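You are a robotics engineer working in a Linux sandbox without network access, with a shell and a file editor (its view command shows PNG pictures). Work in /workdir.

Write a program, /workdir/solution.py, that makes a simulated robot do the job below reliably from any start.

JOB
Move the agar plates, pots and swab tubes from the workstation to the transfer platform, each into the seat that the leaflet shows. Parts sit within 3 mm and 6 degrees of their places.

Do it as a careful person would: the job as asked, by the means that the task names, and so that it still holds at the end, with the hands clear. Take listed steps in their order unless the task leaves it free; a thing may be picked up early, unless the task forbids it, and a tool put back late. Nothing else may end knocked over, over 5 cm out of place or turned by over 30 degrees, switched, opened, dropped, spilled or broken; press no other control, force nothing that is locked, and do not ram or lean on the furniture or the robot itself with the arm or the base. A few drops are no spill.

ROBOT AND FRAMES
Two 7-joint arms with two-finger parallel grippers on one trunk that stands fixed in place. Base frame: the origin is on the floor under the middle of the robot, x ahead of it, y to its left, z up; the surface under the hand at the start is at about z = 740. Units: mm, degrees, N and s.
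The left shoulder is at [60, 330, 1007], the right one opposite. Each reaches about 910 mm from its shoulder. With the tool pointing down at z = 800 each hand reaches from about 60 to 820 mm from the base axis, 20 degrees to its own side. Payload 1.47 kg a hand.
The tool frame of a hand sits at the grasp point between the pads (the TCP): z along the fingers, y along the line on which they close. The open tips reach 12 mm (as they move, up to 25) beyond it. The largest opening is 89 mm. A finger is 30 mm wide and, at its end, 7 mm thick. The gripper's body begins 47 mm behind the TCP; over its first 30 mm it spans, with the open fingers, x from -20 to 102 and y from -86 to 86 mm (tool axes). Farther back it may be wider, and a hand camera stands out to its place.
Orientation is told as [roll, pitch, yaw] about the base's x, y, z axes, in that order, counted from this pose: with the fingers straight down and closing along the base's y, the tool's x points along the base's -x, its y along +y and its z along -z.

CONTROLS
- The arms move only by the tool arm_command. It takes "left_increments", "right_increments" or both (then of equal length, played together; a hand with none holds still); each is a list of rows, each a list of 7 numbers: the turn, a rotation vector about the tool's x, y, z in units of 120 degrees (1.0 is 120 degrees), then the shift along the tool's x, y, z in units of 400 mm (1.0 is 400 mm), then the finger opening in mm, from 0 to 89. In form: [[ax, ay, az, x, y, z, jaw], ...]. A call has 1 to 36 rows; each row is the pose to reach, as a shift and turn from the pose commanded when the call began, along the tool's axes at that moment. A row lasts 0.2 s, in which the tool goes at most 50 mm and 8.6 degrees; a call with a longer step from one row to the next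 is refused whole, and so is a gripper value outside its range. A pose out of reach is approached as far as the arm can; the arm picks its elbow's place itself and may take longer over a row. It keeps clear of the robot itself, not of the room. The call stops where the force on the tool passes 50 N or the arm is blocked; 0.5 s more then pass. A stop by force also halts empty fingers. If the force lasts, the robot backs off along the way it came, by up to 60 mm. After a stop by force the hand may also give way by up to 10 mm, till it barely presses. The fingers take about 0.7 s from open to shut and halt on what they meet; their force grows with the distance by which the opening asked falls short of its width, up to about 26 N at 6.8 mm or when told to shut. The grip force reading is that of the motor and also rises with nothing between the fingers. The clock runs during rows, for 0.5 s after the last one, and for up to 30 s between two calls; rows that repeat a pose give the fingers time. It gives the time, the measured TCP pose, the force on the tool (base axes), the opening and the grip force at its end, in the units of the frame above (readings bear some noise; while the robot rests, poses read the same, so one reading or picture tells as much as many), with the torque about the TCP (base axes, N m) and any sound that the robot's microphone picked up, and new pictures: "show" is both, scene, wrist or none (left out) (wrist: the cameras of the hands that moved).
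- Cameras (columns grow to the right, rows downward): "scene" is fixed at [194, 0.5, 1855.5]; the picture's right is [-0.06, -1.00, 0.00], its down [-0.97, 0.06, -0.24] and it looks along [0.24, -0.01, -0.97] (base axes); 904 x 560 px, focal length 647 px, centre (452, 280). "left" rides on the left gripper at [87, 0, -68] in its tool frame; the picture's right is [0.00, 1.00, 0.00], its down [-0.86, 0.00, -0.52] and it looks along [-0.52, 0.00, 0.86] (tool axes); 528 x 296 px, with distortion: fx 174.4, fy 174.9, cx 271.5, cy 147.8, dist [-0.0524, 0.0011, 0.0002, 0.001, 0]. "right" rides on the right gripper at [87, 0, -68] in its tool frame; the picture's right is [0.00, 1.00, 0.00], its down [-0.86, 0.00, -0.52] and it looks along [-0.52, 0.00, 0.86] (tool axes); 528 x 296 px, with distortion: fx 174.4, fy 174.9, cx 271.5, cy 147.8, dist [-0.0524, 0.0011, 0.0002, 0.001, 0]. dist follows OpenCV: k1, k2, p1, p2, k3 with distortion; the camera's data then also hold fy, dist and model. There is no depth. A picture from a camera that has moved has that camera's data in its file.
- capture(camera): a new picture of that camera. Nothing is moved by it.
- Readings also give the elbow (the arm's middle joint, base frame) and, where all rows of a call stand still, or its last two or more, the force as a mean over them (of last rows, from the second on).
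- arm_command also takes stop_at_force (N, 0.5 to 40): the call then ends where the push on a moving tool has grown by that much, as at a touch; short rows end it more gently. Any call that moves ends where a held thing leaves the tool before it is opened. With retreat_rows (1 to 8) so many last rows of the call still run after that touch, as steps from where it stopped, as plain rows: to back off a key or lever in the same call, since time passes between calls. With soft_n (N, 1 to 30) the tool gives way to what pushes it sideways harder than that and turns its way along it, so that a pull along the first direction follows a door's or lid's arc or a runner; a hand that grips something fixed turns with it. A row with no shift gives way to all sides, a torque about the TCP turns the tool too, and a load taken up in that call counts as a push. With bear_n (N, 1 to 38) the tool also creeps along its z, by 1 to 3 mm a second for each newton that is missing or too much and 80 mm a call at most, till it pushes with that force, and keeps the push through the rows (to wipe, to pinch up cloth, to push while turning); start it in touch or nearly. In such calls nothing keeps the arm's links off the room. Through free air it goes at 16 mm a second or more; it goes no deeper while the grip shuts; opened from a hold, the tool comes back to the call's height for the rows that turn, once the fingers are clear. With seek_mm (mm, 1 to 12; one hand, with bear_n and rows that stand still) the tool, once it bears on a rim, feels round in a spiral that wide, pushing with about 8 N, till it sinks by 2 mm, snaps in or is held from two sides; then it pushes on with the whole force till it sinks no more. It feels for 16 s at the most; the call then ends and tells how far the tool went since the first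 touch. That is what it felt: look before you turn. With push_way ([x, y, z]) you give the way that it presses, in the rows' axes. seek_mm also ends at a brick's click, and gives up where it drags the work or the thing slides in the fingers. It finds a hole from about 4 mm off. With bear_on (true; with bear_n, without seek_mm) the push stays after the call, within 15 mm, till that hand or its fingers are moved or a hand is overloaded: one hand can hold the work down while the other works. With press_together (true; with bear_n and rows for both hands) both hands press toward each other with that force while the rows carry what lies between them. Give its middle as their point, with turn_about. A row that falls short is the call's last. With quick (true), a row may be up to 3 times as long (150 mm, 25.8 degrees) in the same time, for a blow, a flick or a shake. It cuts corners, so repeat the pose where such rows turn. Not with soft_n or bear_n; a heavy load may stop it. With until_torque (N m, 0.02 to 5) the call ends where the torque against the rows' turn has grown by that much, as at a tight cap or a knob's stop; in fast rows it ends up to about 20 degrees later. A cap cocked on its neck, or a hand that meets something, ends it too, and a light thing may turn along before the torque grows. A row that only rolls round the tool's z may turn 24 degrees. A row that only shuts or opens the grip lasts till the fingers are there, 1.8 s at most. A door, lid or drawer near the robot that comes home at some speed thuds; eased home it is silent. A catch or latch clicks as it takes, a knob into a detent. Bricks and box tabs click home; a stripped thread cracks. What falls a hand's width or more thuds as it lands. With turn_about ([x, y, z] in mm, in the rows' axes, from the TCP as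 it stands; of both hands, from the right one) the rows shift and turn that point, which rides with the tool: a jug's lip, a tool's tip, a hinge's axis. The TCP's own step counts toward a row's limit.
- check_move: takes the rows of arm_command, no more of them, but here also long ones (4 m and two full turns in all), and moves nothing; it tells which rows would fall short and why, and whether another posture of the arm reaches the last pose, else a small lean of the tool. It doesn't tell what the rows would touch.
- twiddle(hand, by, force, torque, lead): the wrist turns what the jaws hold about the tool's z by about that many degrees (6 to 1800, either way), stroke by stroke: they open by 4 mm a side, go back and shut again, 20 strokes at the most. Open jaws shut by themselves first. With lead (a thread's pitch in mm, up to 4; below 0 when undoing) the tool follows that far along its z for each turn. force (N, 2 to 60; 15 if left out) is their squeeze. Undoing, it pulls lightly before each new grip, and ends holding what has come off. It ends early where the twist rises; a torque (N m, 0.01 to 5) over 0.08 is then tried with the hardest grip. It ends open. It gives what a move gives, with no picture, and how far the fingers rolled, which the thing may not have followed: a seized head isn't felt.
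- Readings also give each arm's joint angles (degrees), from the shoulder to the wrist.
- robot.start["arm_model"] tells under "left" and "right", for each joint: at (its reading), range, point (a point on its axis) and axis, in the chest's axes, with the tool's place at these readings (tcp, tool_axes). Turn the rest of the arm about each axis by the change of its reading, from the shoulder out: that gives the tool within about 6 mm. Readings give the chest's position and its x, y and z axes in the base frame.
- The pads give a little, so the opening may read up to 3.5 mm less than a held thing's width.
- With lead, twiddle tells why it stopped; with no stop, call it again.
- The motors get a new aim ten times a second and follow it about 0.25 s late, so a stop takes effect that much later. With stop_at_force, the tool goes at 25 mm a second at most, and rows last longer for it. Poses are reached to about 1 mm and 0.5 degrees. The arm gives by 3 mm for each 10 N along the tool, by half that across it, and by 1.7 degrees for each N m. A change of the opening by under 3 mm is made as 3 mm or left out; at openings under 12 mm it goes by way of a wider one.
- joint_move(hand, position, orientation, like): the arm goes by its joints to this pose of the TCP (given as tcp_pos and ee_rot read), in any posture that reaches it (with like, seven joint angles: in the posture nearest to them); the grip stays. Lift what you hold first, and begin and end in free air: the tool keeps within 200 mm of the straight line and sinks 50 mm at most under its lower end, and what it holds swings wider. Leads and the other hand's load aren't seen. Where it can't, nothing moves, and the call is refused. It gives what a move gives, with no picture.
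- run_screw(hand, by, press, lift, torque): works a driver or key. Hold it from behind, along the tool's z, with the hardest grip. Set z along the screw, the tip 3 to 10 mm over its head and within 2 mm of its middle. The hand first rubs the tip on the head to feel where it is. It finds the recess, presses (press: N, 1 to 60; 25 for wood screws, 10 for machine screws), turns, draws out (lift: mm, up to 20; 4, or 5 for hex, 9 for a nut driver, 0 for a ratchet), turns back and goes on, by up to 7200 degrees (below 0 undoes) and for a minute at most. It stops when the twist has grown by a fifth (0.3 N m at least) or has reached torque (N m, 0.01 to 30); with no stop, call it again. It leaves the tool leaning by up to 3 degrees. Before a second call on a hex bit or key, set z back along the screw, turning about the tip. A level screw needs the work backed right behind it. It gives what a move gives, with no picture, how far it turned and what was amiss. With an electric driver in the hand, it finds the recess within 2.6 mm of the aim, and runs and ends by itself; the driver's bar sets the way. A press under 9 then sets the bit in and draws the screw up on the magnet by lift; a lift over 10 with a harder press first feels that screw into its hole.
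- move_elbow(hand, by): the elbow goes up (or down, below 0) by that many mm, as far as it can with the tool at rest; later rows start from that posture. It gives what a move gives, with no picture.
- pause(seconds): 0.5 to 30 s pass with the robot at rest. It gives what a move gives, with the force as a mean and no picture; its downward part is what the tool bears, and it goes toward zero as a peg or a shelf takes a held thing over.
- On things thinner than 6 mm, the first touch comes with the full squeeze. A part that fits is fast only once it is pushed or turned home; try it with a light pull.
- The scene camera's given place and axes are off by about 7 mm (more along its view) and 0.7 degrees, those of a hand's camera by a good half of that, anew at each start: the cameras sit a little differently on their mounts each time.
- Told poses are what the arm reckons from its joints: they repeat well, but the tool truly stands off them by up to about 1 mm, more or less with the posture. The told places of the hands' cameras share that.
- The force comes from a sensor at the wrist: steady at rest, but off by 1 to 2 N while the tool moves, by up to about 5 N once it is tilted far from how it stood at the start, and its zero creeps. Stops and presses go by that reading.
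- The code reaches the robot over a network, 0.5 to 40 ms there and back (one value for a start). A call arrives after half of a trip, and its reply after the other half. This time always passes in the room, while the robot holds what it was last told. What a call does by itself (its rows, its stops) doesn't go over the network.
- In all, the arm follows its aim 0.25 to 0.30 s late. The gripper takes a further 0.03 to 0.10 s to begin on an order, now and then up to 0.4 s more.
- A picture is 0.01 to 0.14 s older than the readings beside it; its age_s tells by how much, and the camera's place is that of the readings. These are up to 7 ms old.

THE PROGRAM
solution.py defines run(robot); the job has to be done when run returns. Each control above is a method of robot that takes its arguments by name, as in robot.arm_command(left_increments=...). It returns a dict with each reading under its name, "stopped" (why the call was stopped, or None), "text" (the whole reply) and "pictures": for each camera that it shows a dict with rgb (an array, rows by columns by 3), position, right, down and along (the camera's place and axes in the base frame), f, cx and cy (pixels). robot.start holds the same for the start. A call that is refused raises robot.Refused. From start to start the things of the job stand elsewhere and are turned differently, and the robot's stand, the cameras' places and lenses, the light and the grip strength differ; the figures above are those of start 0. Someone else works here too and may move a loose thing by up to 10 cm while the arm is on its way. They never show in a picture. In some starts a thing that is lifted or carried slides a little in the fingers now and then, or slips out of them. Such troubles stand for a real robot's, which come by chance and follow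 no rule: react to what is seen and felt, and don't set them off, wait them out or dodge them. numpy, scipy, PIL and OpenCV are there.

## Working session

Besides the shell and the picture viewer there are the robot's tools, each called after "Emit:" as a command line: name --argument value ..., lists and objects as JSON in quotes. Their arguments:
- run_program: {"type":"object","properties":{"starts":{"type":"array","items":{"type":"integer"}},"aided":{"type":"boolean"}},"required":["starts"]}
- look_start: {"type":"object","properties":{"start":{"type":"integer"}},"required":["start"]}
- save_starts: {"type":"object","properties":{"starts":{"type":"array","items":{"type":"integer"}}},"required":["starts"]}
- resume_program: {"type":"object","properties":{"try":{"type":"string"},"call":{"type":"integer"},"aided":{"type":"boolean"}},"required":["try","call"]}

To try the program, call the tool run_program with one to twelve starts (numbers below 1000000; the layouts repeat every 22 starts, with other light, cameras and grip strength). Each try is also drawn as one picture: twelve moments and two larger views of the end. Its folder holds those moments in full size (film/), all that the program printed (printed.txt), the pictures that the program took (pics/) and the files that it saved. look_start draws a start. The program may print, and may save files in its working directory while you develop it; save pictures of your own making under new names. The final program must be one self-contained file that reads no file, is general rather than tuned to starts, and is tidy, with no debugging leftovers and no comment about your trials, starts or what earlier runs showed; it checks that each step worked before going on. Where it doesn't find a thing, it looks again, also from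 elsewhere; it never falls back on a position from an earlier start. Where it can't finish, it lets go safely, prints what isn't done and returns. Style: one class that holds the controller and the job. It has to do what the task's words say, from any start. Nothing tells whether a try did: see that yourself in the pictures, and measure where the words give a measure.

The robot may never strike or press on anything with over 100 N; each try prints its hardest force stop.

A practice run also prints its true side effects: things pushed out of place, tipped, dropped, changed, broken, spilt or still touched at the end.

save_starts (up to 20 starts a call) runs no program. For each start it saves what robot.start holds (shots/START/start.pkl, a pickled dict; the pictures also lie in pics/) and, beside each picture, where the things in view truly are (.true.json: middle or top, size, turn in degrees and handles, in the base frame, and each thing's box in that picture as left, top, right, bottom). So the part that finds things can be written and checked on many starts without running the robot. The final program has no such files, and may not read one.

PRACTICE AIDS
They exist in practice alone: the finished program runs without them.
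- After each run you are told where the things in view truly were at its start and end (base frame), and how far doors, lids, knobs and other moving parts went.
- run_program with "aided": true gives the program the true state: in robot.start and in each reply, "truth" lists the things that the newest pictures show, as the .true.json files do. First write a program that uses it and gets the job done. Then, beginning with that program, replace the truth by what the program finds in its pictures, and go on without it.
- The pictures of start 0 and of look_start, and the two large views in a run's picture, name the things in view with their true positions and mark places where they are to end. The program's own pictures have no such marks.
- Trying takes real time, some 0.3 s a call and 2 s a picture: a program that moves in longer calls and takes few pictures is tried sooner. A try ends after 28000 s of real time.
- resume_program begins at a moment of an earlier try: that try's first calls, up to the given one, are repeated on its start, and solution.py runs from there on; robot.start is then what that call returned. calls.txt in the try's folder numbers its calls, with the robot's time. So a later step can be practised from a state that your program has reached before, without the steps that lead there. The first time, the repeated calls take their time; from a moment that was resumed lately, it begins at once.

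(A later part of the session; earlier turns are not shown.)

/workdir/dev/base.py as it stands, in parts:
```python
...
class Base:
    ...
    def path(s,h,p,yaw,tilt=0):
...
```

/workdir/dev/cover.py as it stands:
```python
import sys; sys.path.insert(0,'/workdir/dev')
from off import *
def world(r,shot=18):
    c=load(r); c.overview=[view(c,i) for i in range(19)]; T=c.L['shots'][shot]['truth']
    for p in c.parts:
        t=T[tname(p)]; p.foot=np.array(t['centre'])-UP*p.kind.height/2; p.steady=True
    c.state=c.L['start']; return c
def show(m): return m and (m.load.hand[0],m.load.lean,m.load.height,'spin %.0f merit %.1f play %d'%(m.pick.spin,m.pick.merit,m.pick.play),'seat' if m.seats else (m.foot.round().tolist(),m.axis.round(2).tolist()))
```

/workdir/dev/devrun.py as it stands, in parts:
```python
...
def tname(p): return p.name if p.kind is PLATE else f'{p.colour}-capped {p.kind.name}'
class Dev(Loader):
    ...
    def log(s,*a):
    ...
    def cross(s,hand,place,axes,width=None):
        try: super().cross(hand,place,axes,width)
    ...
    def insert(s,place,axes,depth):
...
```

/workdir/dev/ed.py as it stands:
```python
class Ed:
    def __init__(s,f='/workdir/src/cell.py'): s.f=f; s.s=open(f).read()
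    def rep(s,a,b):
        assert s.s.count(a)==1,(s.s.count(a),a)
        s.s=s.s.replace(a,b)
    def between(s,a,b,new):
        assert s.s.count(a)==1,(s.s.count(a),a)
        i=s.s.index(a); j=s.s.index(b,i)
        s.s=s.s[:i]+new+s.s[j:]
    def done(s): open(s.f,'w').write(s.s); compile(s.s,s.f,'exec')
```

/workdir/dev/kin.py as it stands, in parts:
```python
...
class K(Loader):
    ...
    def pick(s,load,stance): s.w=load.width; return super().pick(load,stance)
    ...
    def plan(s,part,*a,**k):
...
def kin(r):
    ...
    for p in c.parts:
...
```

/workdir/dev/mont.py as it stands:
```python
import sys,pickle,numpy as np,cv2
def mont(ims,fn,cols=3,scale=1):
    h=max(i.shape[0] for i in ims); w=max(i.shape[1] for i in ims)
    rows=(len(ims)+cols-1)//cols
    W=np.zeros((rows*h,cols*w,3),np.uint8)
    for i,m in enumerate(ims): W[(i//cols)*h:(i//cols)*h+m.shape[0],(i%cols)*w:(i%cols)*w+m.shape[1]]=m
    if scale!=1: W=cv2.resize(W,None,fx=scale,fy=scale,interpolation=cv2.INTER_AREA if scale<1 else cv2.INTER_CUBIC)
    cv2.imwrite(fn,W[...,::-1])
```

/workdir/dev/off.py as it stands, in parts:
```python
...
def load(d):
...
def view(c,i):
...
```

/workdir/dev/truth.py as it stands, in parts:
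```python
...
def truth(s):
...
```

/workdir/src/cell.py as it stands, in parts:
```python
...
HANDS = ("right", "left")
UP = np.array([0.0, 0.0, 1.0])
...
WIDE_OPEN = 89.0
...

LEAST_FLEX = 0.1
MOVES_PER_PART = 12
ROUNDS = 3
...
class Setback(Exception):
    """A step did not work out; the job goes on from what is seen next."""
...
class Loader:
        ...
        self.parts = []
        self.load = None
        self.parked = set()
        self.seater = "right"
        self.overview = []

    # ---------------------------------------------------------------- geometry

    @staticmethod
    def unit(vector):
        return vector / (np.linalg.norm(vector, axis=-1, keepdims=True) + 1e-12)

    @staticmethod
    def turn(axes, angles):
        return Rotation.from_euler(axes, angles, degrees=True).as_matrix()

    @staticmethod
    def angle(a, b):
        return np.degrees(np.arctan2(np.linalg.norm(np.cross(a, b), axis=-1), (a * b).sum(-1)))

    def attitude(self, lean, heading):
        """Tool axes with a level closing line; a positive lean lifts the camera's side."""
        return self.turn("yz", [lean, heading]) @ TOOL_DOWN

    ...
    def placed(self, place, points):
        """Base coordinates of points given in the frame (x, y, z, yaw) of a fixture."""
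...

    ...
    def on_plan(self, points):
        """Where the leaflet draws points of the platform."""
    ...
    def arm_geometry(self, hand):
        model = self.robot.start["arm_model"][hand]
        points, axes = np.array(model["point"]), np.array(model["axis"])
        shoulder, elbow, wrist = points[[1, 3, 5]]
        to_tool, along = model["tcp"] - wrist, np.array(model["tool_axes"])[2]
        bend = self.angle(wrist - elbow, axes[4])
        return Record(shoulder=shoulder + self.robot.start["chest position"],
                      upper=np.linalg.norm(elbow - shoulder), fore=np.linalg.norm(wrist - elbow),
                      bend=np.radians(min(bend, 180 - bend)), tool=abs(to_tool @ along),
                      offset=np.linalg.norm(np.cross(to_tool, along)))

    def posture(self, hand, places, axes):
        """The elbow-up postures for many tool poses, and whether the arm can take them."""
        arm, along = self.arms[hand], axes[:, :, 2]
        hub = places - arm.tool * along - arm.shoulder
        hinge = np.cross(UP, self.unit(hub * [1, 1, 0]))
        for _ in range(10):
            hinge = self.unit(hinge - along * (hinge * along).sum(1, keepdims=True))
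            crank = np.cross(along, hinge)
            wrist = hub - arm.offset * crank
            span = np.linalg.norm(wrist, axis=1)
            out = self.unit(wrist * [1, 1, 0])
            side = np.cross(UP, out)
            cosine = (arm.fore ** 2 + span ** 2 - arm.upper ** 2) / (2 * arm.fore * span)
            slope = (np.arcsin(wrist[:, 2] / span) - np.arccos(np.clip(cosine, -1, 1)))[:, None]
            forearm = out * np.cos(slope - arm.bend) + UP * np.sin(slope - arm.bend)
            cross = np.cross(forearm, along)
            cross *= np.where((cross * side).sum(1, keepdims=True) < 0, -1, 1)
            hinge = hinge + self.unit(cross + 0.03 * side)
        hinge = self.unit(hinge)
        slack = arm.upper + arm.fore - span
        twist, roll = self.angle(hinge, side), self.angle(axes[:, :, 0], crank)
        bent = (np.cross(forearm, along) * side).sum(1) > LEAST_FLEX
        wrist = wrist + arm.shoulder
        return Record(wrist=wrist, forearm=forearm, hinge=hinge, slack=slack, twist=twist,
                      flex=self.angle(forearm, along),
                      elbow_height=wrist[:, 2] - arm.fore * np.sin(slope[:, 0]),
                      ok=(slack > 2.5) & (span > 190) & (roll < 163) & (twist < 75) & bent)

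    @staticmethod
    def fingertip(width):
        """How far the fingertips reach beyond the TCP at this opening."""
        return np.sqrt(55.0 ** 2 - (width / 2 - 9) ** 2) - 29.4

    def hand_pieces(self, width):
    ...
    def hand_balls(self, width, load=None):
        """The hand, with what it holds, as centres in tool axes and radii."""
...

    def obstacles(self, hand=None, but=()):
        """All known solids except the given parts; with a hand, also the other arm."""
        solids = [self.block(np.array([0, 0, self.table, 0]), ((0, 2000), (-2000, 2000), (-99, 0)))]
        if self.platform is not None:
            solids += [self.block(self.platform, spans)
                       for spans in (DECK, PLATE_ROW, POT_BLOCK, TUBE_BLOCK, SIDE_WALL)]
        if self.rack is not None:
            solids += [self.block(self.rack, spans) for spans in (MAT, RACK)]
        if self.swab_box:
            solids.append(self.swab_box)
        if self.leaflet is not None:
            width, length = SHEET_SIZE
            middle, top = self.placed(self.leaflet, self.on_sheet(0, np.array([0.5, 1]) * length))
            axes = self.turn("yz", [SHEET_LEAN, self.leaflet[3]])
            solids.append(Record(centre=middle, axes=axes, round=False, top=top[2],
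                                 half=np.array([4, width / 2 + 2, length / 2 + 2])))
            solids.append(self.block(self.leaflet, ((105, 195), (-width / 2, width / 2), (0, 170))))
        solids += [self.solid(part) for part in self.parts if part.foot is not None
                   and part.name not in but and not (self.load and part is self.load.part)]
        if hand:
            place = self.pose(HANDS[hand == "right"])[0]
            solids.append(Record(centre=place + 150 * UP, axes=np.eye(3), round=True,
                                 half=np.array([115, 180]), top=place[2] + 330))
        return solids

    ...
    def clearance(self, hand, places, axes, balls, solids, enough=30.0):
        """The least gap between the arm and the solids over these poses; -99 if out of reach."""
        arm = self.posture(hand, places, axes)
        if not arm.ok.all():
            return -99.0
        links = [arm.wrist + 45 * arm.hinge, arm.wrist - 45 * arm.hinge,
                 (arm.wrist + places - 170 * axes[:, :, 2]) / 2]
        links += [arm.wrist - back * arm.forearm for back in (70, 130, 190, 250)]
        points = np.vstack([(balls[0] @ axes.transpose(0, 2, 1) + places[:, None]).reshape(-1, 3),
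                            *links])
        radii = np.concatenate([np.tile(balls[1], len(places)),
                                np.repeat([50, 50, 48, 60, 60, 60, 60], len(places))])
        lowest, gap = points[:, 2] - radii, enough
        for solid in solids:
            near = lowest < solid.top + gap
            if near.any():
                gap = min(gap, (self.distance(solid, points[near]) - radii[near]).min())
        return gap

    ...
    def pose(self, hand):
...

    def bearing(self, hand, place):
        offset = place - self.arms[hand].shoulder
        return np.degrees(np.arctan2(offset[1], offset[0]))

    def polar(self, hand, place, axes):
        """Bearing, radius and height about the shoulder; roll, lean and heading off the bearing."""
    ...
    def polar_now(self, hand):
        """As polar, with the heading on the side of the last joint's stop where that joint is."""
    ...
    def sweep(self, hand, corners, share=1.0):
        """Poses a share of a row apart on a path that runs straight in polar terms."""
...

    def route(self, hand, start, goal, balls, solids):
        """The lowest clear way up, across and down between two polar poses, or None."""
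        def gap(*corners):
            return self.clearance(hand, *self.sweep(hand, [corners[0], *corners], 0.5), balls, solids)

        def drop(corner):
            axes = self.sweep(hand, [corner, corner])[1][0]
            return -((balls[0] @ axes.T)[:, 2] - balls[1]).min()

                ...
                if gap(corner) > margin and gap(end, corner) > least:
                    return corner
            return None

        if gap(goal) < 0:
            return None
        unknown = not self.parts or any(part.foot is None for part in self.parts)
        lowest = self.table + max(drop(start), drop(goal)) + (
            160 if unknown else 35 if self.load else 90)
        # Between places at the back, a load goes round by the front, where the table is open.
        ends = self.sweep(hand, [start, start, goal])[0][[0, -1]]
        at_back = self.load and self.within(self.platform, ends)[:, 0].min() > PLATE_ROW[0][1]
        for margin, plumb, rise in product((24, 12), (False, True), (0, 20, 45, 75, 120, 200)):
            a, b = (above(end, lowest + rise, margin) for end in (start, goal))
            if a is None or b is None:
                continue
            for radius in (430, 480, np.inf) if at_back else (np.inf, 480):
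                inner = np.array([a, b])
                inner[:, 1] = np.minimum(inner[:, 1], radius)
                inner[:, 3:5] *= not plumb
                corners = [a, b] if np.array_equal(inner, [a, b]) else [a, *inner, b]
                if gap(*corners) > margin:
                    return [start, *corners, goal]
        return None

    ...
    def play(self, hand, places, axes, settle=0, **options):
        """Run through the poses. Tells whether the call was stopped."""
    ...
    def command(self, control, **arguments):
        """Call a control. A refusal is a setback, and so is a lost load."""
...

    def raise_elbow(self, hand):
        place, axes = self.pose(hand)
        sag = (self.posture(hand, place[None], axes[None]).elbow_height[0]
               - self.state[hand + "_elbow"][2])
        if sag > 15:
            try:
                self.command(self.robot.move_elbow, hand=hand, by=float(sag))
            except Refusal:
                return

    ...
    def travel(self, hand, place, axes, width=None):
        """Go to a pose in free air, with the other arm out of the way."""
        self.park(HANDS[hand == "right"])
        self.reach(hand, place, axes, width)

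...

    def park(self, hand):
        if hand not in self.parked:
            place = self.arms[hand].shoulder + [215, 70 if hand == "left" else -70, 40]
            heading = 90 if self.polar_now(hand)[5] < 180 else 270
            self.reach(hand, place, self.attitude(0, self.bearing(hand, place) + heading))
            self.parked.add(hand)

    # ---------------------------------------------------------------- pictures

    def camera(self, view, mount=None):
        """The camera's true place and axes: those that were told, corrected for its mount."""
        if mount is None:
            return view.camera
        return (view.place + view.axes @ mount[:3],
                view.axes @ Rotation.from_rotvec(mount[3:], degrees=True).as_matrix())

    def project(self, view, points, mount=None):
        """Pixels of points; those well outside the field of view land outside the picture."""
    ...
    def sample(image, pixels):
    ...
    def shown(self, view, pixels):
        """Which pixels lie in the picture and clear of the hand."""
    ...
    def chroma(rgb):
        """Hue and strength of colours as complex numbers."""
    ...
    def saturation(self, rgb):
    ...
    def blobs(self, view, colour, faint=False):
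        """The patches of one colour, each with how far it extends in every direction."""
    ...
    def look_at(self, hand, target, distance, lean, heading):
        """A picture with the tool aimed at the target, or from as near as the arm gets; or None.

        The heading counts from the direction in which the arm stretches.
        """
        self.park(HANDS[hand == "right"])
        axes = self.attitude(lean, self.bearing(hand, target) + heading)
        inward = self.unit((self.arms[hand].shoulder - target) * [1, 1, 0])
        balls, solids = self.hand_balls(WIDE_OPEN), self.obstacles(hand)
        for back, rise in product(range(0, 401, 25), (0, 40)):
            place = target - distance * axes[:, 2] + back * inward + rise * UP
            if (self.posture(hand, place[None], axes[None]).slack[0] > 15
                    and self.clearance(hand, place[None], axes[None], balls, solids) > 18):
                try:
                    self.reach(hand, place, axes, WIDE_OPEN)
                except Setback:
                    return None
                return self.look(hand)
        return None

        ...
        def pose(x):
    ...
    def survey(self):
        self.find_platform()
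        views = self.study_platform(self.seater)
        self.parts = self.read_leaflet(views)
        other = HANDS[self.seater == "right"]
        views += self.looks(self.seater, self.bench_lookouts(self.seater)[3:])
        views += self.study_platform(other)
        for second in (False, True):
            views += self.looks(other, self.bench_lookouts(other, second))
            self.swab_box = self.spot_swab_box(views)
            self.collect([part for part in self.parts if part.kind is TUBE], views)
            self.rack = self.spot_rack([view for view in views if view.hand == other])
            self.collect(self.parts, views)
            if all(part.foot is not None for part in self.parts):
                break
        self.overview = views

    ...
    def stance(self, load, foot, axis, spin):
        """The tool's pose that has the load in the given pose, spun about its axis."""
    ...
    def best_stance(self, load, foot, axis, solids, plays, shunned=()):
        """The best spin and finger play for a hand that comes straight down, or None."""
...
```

View /workdir/v/m.png

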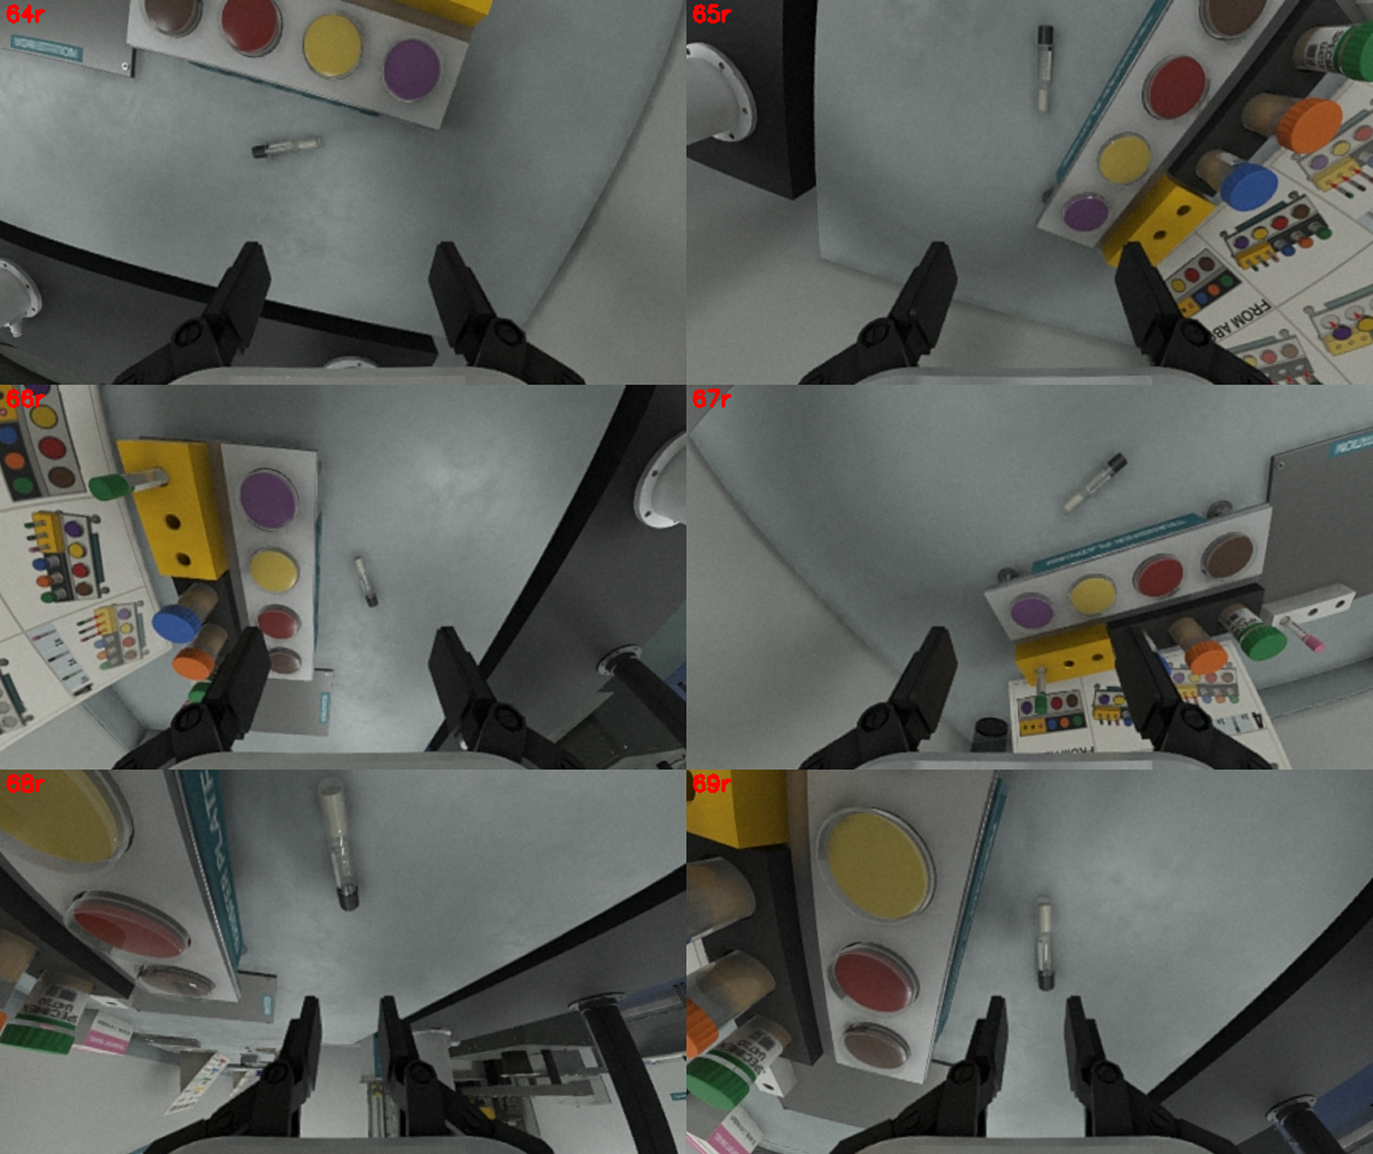

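```bash
cd /workdir; cat > dev/fk.py <<'E'
import sys,glob; sys.path.insert(0,'/workdir/dev')
from off import *
def fk(start,hand,q):
    m=start['arm_model'][hand]; P=np.array(m['point'],float); A=np.array(m['axis'],float); T=np.array(m['tcp'],float); d=np.array(q)-m['at']
    for i in range(7):
        R=Rotation.from_rotvec(A[i]*d[i],degrees=True); o=P[i].copy()
        P[i:]=R.apply(P[i:]-o)+o; A[i:]=R.apply(A[i:]); T=R.apply(T-o)+o
    return P+start['chest position'],T+start['chest position']
if __name__=='__main__':
    c=load('runs/019_start52'); st=c.L['start']
    print(st['arm_model']['right']['range'], c.arms['right'])
    for q in ([53,-41,-34,138,-22,78,112],[65,-40,-37,144,-32,69,70],[67,-39,-40,143,-31,66,47],[37,-46,-38,143,-28,78,-16],[93,-26,-99,112,-16,57,-50],[107,-40,-81,154,2,11,-66]):
        P,T=fk(st,'right',q); print(q,'elbow',P[3].round(),'wrist',P[5].round(),T.round())
    for d in sorted(glob.glob('runs/019*')):
        L=pickle.load(open(d+'/log.pkl','rb'))
        print(d[5:],[ (h[0],int(L['start'][h+'_elbow'][0]),int(min(s['st'][h+'_elbow'][0] for s in L['shots'])),int(min(s['st'][h+'_elbow'][1] for s in L['shots']))) for h in HANDS],np.round(L['start']['chest position']))
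E
python dev/fk.py
```

```text
[[-175.0, 175.0], [-116.0, 118.0], [-175.0, 175.0], [-3.0, 181.0], [-175.0, 175.0], [-95.0, 178.0], [-175.0, 175.0]] namespace(shoulder=array([  59.9, -330.2, 1006.9]), upper=np.float64(297.6229997832829), fore=np.float64(351.15394060155444), bend=np.float64(0.2227283669589724), tool=np.float64(246.80533), offset=np.float64(76.00407314483938))
[53, -41, -34, 138, -22, 78, 112] elbow [ -13. -475. 1257.] wrist [ 304. -322. 1260.] [ 371. -282. 1014.]
[65, -40, -37, 144, -32, 69, 70] elbow [  23. -485. 1258.] wrist [ 298. -271. 1217.] [ 380. -232.  975.]
[67, -39, -40, 143, -31, 66, 47] elbow [  31. -484. 1260.] wrist [ 308. -273. 1213.] [ 391. -222.  974.]
[37, -46, -38, 143, -28, 78, -16] elbow [ -66. -466. 1240.] wrist [ 281. -411. 1235.] [ 354. -396.  987.]
[93, -26, -99, 112, -16, 57, -50] elbow [ 119. -463. 1267.] wrist [ 462. -469. 1192.] [ 575. -424.  964.]
[107, -40, -81, 154, 2, 11, -66] elbow [ 163. -489. 1237.] wrist [ 311. -232. 1049.] [395. -43. 894.]
019_start44 [('r', 47, -140, -371), ('l', 103, -139, 166)] [   0.   -0. 1007.]
019_start47 [('r', 32, -145, -382), ('l', 44, -140, 171)] [   0.    0. 1007.]
019_start49 [('r', 86, -142, -384), ('l', 25, -126, 164)] [  -0.   -0. 1007.]
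019_start51 [('r', 50, -140, -373), ('l', 49, -141, 132)] [   0.   -0. 1007.]
019_start52 [('r', 117, -143, -411), ('l', 16, -143, 178)] [  -0.   -0. 1007.]
019_start53 [('r', 49, -140, -355), ('l', 149, -142, 138)] [  -0.    0. 1007.]
019_start54 [('r', 37, -138, -365), ('l', 62, -145, 155)] [  -0.   -0. 1007.]
019_start55 [('r', 36, -144, -381), ('l', 38, -138, 170)] [   0.    0. 1007.]
019_start56 [('r', 48, -142, -388), ('l', 13, -143, 157)] [   0.   -0. 1007.]
019_start57 [('r', 188, -141, -407), ('l', 19, -140, 160)] [  -0.   -0. 1007.]
```

View /workdir/start0/pics/000_scene.png

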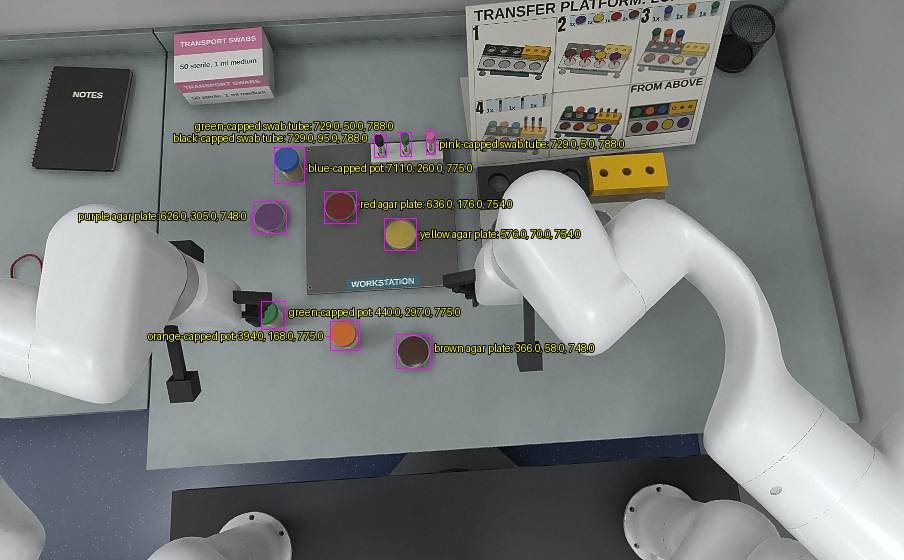

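```bash
cd /workdir; cat > dev/can.py <<'E'
from fk import *
def signed(a,b,n): return np.degrees(np.arctan2(np.cross(a,b)@n,a@b))
c=load('runs/019_start52'); st=c.L['start']
for h in HANDS:
    P,T=fk(st,h,[0]*7); m=st['arm_model'][h]; print(h,P.round().tolist(),T.round())
    for q in ([20,30,0,100,25,50,40],[-20,-10,0,120,-35,40,-100]):
        # tool axes by FK
        A=np.array(m['axis'],float); R=np.array(m['tool_axes'],float).T; d=np.array(q)-m['at']
        for i in range(7):
            r=Rotation.from_rotvec(A[i]*d[i],degrees=True); A[i:]=r.apply(A[i:]); R=r.as_matrix()@R
        P,T=fk(st,h,q); a=c.posture(h,T[None],R[None]); w=a.wrist[0]-c.arms[h].shoulder
        out=c.unit(w*[1,1,0]); side=np.cross(UP,out); along=R[:,2]; crank=np.cross(along,a.hinge[0])
        el=a.elbow_height[0]-c.arms[h].shoulder[2]
        print(q,'bearing',np.degrees(np.arctan2(w[1],w[0])).round(1),'up',np.degrees(np.arccos(el/c.arms[h].upper)).round(1),'fore',signed(UP,a.forearm[0],side).round(1),'twist',signed(side,a.hinge[0],a.forearm[0]).round(1),'flex',signed(a.forearm[0],along,a.hinge[0]).round(1),'roll',signed(crank,R[:,0],along).round(1),(P[5]-a.wrist[0]).round(1))
E
cd dev && sed -i "s#load('runs/#load('/workdir/runs/#" can.py fk.py && python can.py
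```

```text
right [[60.0, -330.0, 1007.0], [60.0, -330.0, 1007.0], [60.0, -330.0, 1300.0], [112.0, -330.0, 1300.0], [35.0, -330.0, 1642.0], [35.0, -330.0, 1642.0], [-41.0, -330.0, 1739.0]] [ -41. -330. 1889.]
[20, 30, 0, 100, 25, 50, 40] bearing 19.9 up 40.1 fore 130.1 twist 24.4 flex 50.0 roll 40.5 [0.1 0.6 0.2]
[-20, -10, 0, 120, -35, 40, -100] bearing -19.9 up 0.1 fore 110.1 twist -34.0 flex 40.0 roll -100.9 [-0.1 -0.9  0.6]
left [[60.0, 330.0, 1007.0], [60.0, 330.0, 1007.0], [60.0, 330.0, 1300.0], [112.0, 330.0, 1300.0], [35.0, 330.0, 1642.0], [35.0, 330.0, 1642.0], [-41.0, 330.0, 1739.0]] [ -41.  330. 1889.]
[20, 30, 0, 100, 25, 50, 40] bearing -19.9 up 40.2 fore 130.0 twist -24.4 flex 50.0 roll -40.5 [-0.2 -0.8  0.3]
[-20, -10, 0, 120, -35, 40, -100] bearing 19.8 up 0.2 fore 110.1 twist 34.0 flex 40.0 roll 100.8 [-0.3  1.   0.6]
```

```bash
cd /workdir; cat > dev/t1.py <<'E'
from kin import *
c=kin('/workdir/runs/019_start57'); p=c.parts[0]; m=c.plan(p); print(show(m))
l=m.load; place,axes=c.stance(l,p.foot,p.axis,m.pick.spin); c.load=l
st=c.best_stance(l,m.foot,m.axis,c.obstacles(),(14,8)); g,ga=c.stance(l,m.foot,m.axis,st.spin)
a,b=c.polar('left',place+36*UP,axes),c.polar('left',g+24*UP,ga); print(a.round(),b.round())
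balls=c.hand_balls(57,l); solids=c.obstacles('left')
def gap(*cs): return round(c.clearance('left',*c.sweep('left',[cs[0],*cs],0.5),balls,solids))
print(gap(a),gap(b),[ (i,round(c.clearance('left',*c.sweep('left',[b,b]),balls,[s]))) for i,s in enumerate(solids) if c.clearance('left',*c.sweep('left',[b,b]),balls,[s])<30],len(solids),c.pose('right')[0])
E
cd dev; python t1.py
```

```text
('l', 35, 12, 'spin 170 merit 9.6 play 18', ([380.0, -180.0, 740.0], [0.0, 0.0, 1.0]))
[-11. 832. 807.   0.  35. 181.] [-58. 604. 794.   0.  35. 298.]
29 -34 [(0, 24), (20, -34)] 21 [ 275.  -400.1 1046.9]
```

```bash
cd /workdir; cp src/cell.py dev/cell_v1.py; cat > /tmp/e1.py <<'E'
import sys; sys.path.insert(0,'/workdir/dev')
from ed import Ed
e=Ed()
e.rep('''LEAST_FLEX = 0.1
''','''# How far the upper arm may roll before the elbow is brought back on top, clear of the side wall.
MOST_SWIVEL = 18.0
''')
e.rep('''    @staticmethod
    def angle(a, b):
        return np.degrees(np.arctan2(np.linalg.norm(np.cross(a, b), axis=-1), (a * b).sum(-1)))
''','''    @staticmethod
    def angle(a, b, about=None):
        """The angle between directions; it has a sign if the axis that it turns about is given."""
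        cross = np.cross(a, b)
        sine = np.linalg.norm(cross, axis=-1) if about is None else (cross * about).sum(-1)
        return np.degrees(np.arctan2(sine, (a * b).sum(-1)))
''')
e.rep('''        bend = self.angle(wrist - elbow, axes[4])
''','''        crook, bend = self.angle(np.array([elbow - shoulder, wrist - elbow]), axes[[2, 4]])
''')
e.rep('''                      bend=np.radians(min(bend, 180 - bend)), tool=abs(to_tool @ along),
                      offset=np.linalg.norm(np.cross(to_tool, along)))
''','''                      crook=min(crook, 180 - crook), bend=np.radians(min(bend, 180 - bend)),
                      tool=abs(to_tool @ along), offset=np.linalg.norm(np.cross(to_tool, along)))
''')
e.between('''        slack = arm.upper + arm.fore - span
''','''    @staticmethod
    def fingertip''','''        slack = arm.upper + arm.fore - span
        elbow = wrist - arm.fore * (out * np.cos(slope) + UP * np.sin(slope))
        pitch = self.angle(UP, elbow, side) - arm.crook
        twist, roll = self.angle(side, hinge, forearm), self.angle(crank, axes[:, :, 0], along)
        flex, sense = self.angle(forearm, along, hinge), 1 if hand == "right" else -1
        joints = np.column_stack([sense * np.degrees(np.arctan2(out[:, 1], out[:, 0])), pitch,
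                                  0 * pitch, self.angle(UP, forearm, side) % 360 - pitch,
                                  sense * twist, flex, sense * roll])
        bent = (np.cross(forearm, along) * side).sum(1) > 0.1
        return Record(wrist=wrist + arm.shoulder, forearm=forearm, hinge=hinge, slack=slack,
                      twist=abs(twist), flex=flex, joints=joints,
                      ok=(slack > 2.5) & (span > 190) & (abs(roll) < 163) & (abs(twist) < 75) & bent)

''')
e.rep('''    def obstacles(self, hand=None, but=()):
        """All known solids except the given parts; with a hand, also the other arm."""''','''    def obstacles(self, but=(), other_hand=None):
        """All known solids except the given parts, and the other arm if its hand's place is given."""''')
e.rep('''        if hand:
            place = self.pose(HANDS[hand == "right"])[0]
            solids.append(Record(centre=place + 150 * UP, axes=np.eye(3), round=True,
                                 half=np.array([115, 180]), top=place[2] + 330))
''','''        if other_hand is not None:
            solids.append(Record(centre=other_hand + 150 * UP, axes=np.eye(3), round=True,
                                 half=np.array([115, 180]), top=other_hand[2] + 330))
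''')
e.rep('''    def bearing(self, hand, place):''','''    @staticmethod
    def other(hand):
        return HANDS[hand == "right"]

    def parking(self, hand):
        return self.arms[hand].shoulder + [230, 60 if hand == "left" else -60, -20]

    def bearing(self, hand, place):''')
e.between('''    def raise_elbow(self, hand):''','''    # ---------------------------------------------------------------- pictures''','''    def straighten(self, hand):
        """Bring an elbow that has swivelled back on top, while the tool stays in its pose."""
        place, axes = self.pose(hand)
        arm = self.posture(hand, place[None], axes[None])
        if abs(self.state[hand + "_joint angles"][2]) > MOST_SWIVEL:
            try:
                self.command(self.robot.joint_move, hand=hand, position=place.tolist(),
                             orientation=self.state[hand + "_ee_rot"], like=arm.joints[0].tolist())
            except Refusal:
                return

    def glide(self, hand, corners):
        """Follow a path through free air, in stages between which the elbow is seen to."""
        places, axes = self.sweep(hand, corners)
        for stage in np.array_split(np.arange(len(places)), -(-len(places) // 12)):
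            if self.play(hand, places[stage], axes[stage]):
                raise Setback(f"the {hand} hand was held up")
            self.straighten(hand)

    def reach(self, hand, place, axes, width=None):
        """Go up, across and down to a pose."""
        self.straighten(hand)
        widest = max(self.state[hand + "_width"], width or 0)
        corners = self.route(hand, self.polar_now(hand), self.polar(hand, place, axes),
                             self.hand_balls(widest, self.load),
                             self.obstacles(other_hand=self.pose(self.other(hand))[0]), self.load)
        if corners is None:
            raise Setback(f"the {hand} hand finds no clear way")
        if corners[1][2] > corners[0][2] + 1 and (width or self.load):
            self.glide(hand, corners[:2])
            corners[:2] = [self.polar_now(hand)]
        if width:
            self.jaw[hand] = min(width, WIDE_OPEN)
        self.glide(hand, corners)
        if np.linalg.norm(self.pose(hand)[0] - place) > 8:
            raise Setback(f"the {hand} hand did not get where it should")

    def park(self, hand):
        if hand not in self.parked:
            place, heading = self.parking(hand), 90 if self.polar_now(hand)[5] < 180 else 270
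            self.reach(hand, place, self.attitude(0, self.bearing(hand, place) + heading))
            self.parked.add(hand)

    def travel(self, hand, place, axes, width=None):
        """Go to a pose in free air, with the other arm out of the way."""
        self.park(self.other(hand))
        self.reach(hand, place, axes, width)

''')
e.rep("    def route(self, hand, start, goal, balls, solids):","    def route(self, hand, start, goal, balls, solids, loaded):")
e.rep("160 if unknown else 35 if self.load else 90)","160 if unknown else 35 if loaded else 90)")
e.rep("at_back = self.load and self.within","at_back = loaded and self.within")
e.rep("for radius in (430, 480, np.inf) if at_back","for radius in (380, 430, 480, np.inf) if at_back")
e.rep('''        self.park(HANDS[hand == "right"])
        axes = self.attitude(lean, self.bearing(hand, target) + heading)''','''        self.park(self.other(hand))
        axes = self.attitude(lean, self.bearing(hand, target) + heading)''')
e.rep("balls, solids = self.hand_balls(WIDE_OPEN), self.obstacles(hand)","balls = self.hand_balls(WIDE_OPEN)\n        solids = self.obstacles(other_hand=self.parking(self.other(hand)))")
e.rep('''other = HANDS[self.seater == "right"]''','''other = self.other(self.seater)''')
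e.done()
E
python /tmp/e1.py; cd dev; python - <<'E'
from fk import *
c=load('/workdir/runs/019_start52'); st=c.L['start']
for h in HANDS:
    for q in ([20,30,0,100,25,50,40],[-20,-10,0,120,-35,40,-100],[10,-35,0,135,0,80,150]):
        m=st['arm_model'][h]; A=np.array(m['axis'],float); R=np.array(m['tool_axes'],float).T; d=np.array(q)-m['at']
        for i in range(7):
            r=Rotation.from_rotvec(A[i]*d[i],degrees=True); A[i:]=r.apply(A[i:]); R=r.as_matrix()@R
        P,T=fk(st,h,q); print(c.posture(h,T[None],R[None]).joints[0].round())
    p=c.parking(h); print('park',c.posture(h,p[None],c.attitude(0,c.bearing(h,p)+90)[None]).joints[0].round())
E
```

```text
[ 20.  30.   0. 100.  24.  50.  41.]
[ -20.  -10.   -0.  120.  -34.   40. -101.]
[ 10. -35.  -0. 135.   0.  80. 150.]
park [-15. -50.  -0. 153.  -0.  77.  90.]
[ 20.  30.   0. 100.  24.  50.  40.]
[ -20.  -10.   -0.  120.  -34.   40. -101.]
[ 10. -35.  -0. 135.  -0.  80. 150.]
park [-15. -50.  -0. 153.   0.  77. -90.]
```

```bash
cd /workdir; cat > /tmp/e2.py <<'E'
import sys; sys.path.insert(0,'/workdir/dev')
from ed import Ed
e=Ed()
e.rep('''        return Record(wrist=wrist + arm.shoulder, forearm=forearm, hinge=hinge, slack=slack,
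                      twist=abs(twist), flex=flex, joints=joints,
''','''        return Record(wrist=wrist + arm.shoulder, elbow=elbow + arm.shoulder, forearm=forearm,
                      hinge=hinge, slack=slack, twist=abs(twist), flex=flex, joints=joints,
''')
e.rep('''        links = [arm.wrist + 45 * arm.hinge, arm.wrist - 45 * arm.hinge,
''','''        links = [arm.elbow, arm.wrist + 45 * arm.hinge, arm.wrist - 45 * arm.hinge,
''')
e.rep("np.repeat([50, 50, 48, 60, 60, 60, 60], len(places))","np.repeat([110, 50, 50, 48, 60, 60, 60, 60], len(places))")
e.done()
E
python /tmp/e2.py; cd dev; python - <<'E'
from fk import *
c=load('/workdir/runs/019_start52'); h='right'
for z in (860,900,950,1000,1050):
    print(z,[int(c.posture(h,np.array([[60+r,-330,z]],float),c.attitude(0,90)[None]).joints[0][1]) for r in (230,260,290,320,350,400,450)])
E
```

```text
860 [-43, -34, -26, -19, -13, -3, 4]
900 [-48, -39, -31, -24, -18, -8, 0]
950 [-51, -43, -35, -28, -22, -12, -2]
1000 [-51, -44, -37, -30, -24, -14, -4]
1050 [-50, -43, -37, -31, -25, -15, -5]
```

```bash
cd /workdir/dev; cat > t2.py <<'E'
from off import *
from mont import mont
ims=[]
def crop(c,i,centre,half):
    v=view(c,i); px=c.project(v,np.array(centre,float)); s=174/((np.array(centre)-v.camera[0])@v.camera[1][:,2])
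    k=120/(half*s); M=np.array([[k,0,120-k*px[0]],[0,k,120-k*px[1]]])
    im=cv2.warpAffine(c.L['shots'][i]['pic']['rgb'],M,(240,240),flags=cv2.INTER_CUBIC); cv2.putText(im,str(i),(4,16),0,0.55,(255,0,0),2); ims.append(im)
c=load('/workdir/runs/019_start52')
for i in (64,65,66,67,68,69,71,72,138,139): crop(c,i,(446,-138,747),60)
print(c.L['shots'][66]['truth']['black-capped swab tube'])
c=load('/workdir/runs/019_start55')
for i in (43,44,45,46,47): crop(c,i,(623,247,759),60)
for i in (57,58,60,61,71): crop(c,i,(565,40,765),60)
mont(ims,'/workdir/v/m.png',5,1)
E
python t2.py
```

```text
{'name': 'black-capped swab tube', 'centre': [446.0, -138.0, 747.0], 'size': [15.0, 15.0, 85.0], 'yaw': -156.0, 'tilt': 89, 'foot_top_z': [736.0, 759.0]}
```

View /workdir/v/m.png

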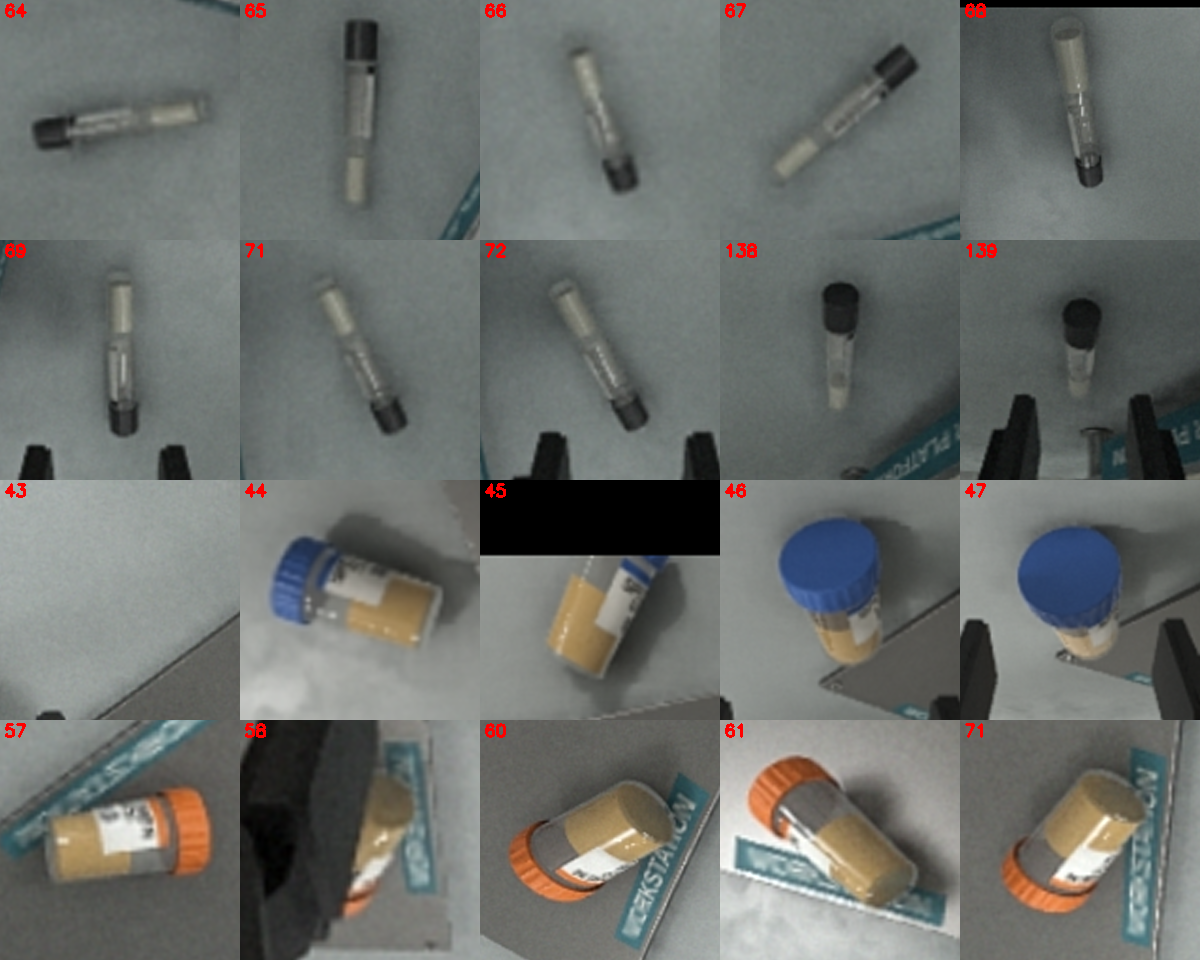

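```bash
cd /workdir/dev; cat > t3.py <<'E'
from off import *
def prof(c,shots,centre,axis,H,r,step):
    axis=c.unit(np.array(axis,float)); foot=np.array(centre)-axis*H/2; hs=np.arange(-step,H*0.6,step)
    for i in shots:
        v=view(c,i); rgb=c.sample(v.image,c.project(v,foot+np.outer(hs,axis))); ch=c.chroma(rgb)
        print(i,'hue',np.degrees(np.angle(ch)).round().astype(int).tolist(),'\n   sat',(100*c.saturation(rgb)).round().astype(int).tolist())
        m=foot+axis*H*0.17; n=c.unit(np.cross(axis,m-v.place)); rgb=c.sample(v.image,c.project(v,m+np.outer(np.arange(-1.5,1.6,0.25)*r,n)))
        print('   lat',(100*(c.chroma(rgb)*np.exp(-1j*np.radians(50))).real).round().astype(int).tolist(),rgb[6].round(2),rgb[0].round(2))
c=load('/workdir/runs/019_start52'); prof(c,(65,69),(446,-138,747),(-21,39,0.7),85,6,3)
E
python t3.py; python - <<'E'
from off import *
import glob
out={'tan':[],'amberprint':[],'box':[],'amber':[]}
for d in sorted(glob.glob('/workdir/runs/019*')):
    c=load(d)
    for i in range(19):
        v=view(c,i)
        for p in c.parts[4:7]:
            t=v.truth.get(tname(p))
            if t and t['tilt']<3:
                f=np.array(t['centre'])-UP*35.5; o=c.unit((v.place-f)*[1,1,0]); pts=f+o*16+np.outer([8,12],UP); px=c.project(v,pts)
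                if c.shown(v,px).all() and 50>c.angle(v.place-f,o)>20 and np.linalg.norm(v.place-f)<400: out['tan'].append(c.sample(v.image,px).mean(0))
        for key,pts in (('amberprint',c.placed(c.leaflet,c.on_plan([(66,-75),(108,-115)]))),('amber',c.placed(c.platform,[(70,-75,80),(105,-115,80)]))):
            px=c.project(v,pts)
            if c.shown(v,px).all() and np.linalg.norm(v.place-pts[0])<400: out[key].append(c.sample(v.image,px).mean(0))
        for b in c.blobs(v,'pink'):
            if b.area>400: out['box'].append(np.median(c.sample(v.image,b.outline*0.8+0.2*b.middle),axis=0))
for k,rgb in out.items():
    rgb=np.array(rgb); q=[10,50,90]; print(k,len(rgb),np.percentile(np.degrees(np.angle(c.chroma(rgb))),q).round(),np.percentile(c.saturation(rgb),q).round(2),np.median(rgb,0).round(2))
E
```

```text
65 hue [173, 166, 112, 70, 79, 68, 58, 63, 62, 82, 116, 148, 151, 112, 124, 95, 67, 118] 
   sat [6, 5, 4, 6, 5, 6, 6, 6, 6, 6, 4, 3, 3, 1, 2, 3, 1, 2]
   lat [-4, -4, -3, -2, 0, 3, 6, 7, 7, 7, 6, 4, 1] [0.92 0.91 0.86] [0.76 0.81 0.82]
69 hue [-174, -177, 124, 82, 76, 77, 70, 67, 68, 66, 87, 148, 112, 105, 113, 111, 129, 125] 
   sat [5, 3, 4, 6, 6, 5, 5, 6, 7, 6, 4, 3, 2, 3, 2, 3, 2, 2]
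   lat [-4, -3, -3, -2, 0, 2, 4, 7, 7, 7, 6, 3, -1] [0.94 0.95 0.9 ] [0.74 0.79 0.8 ]
tan 15 [ 37.  41. 146.] [0.02 0.14 0.23] [0.51 0.46 0.38]
amberprint 25 [42. 43. 44.] [0.67 0.69 0.72] [0.97 0.74 0.19]
box 63 [-26. -24.  -4.] [0.23 0.29 0.37] [1.2  0.81 0.98]
amber 71 [45. 47. 47.] [0.73 0.75 0.77] [1.26 1.01 0.18]
```

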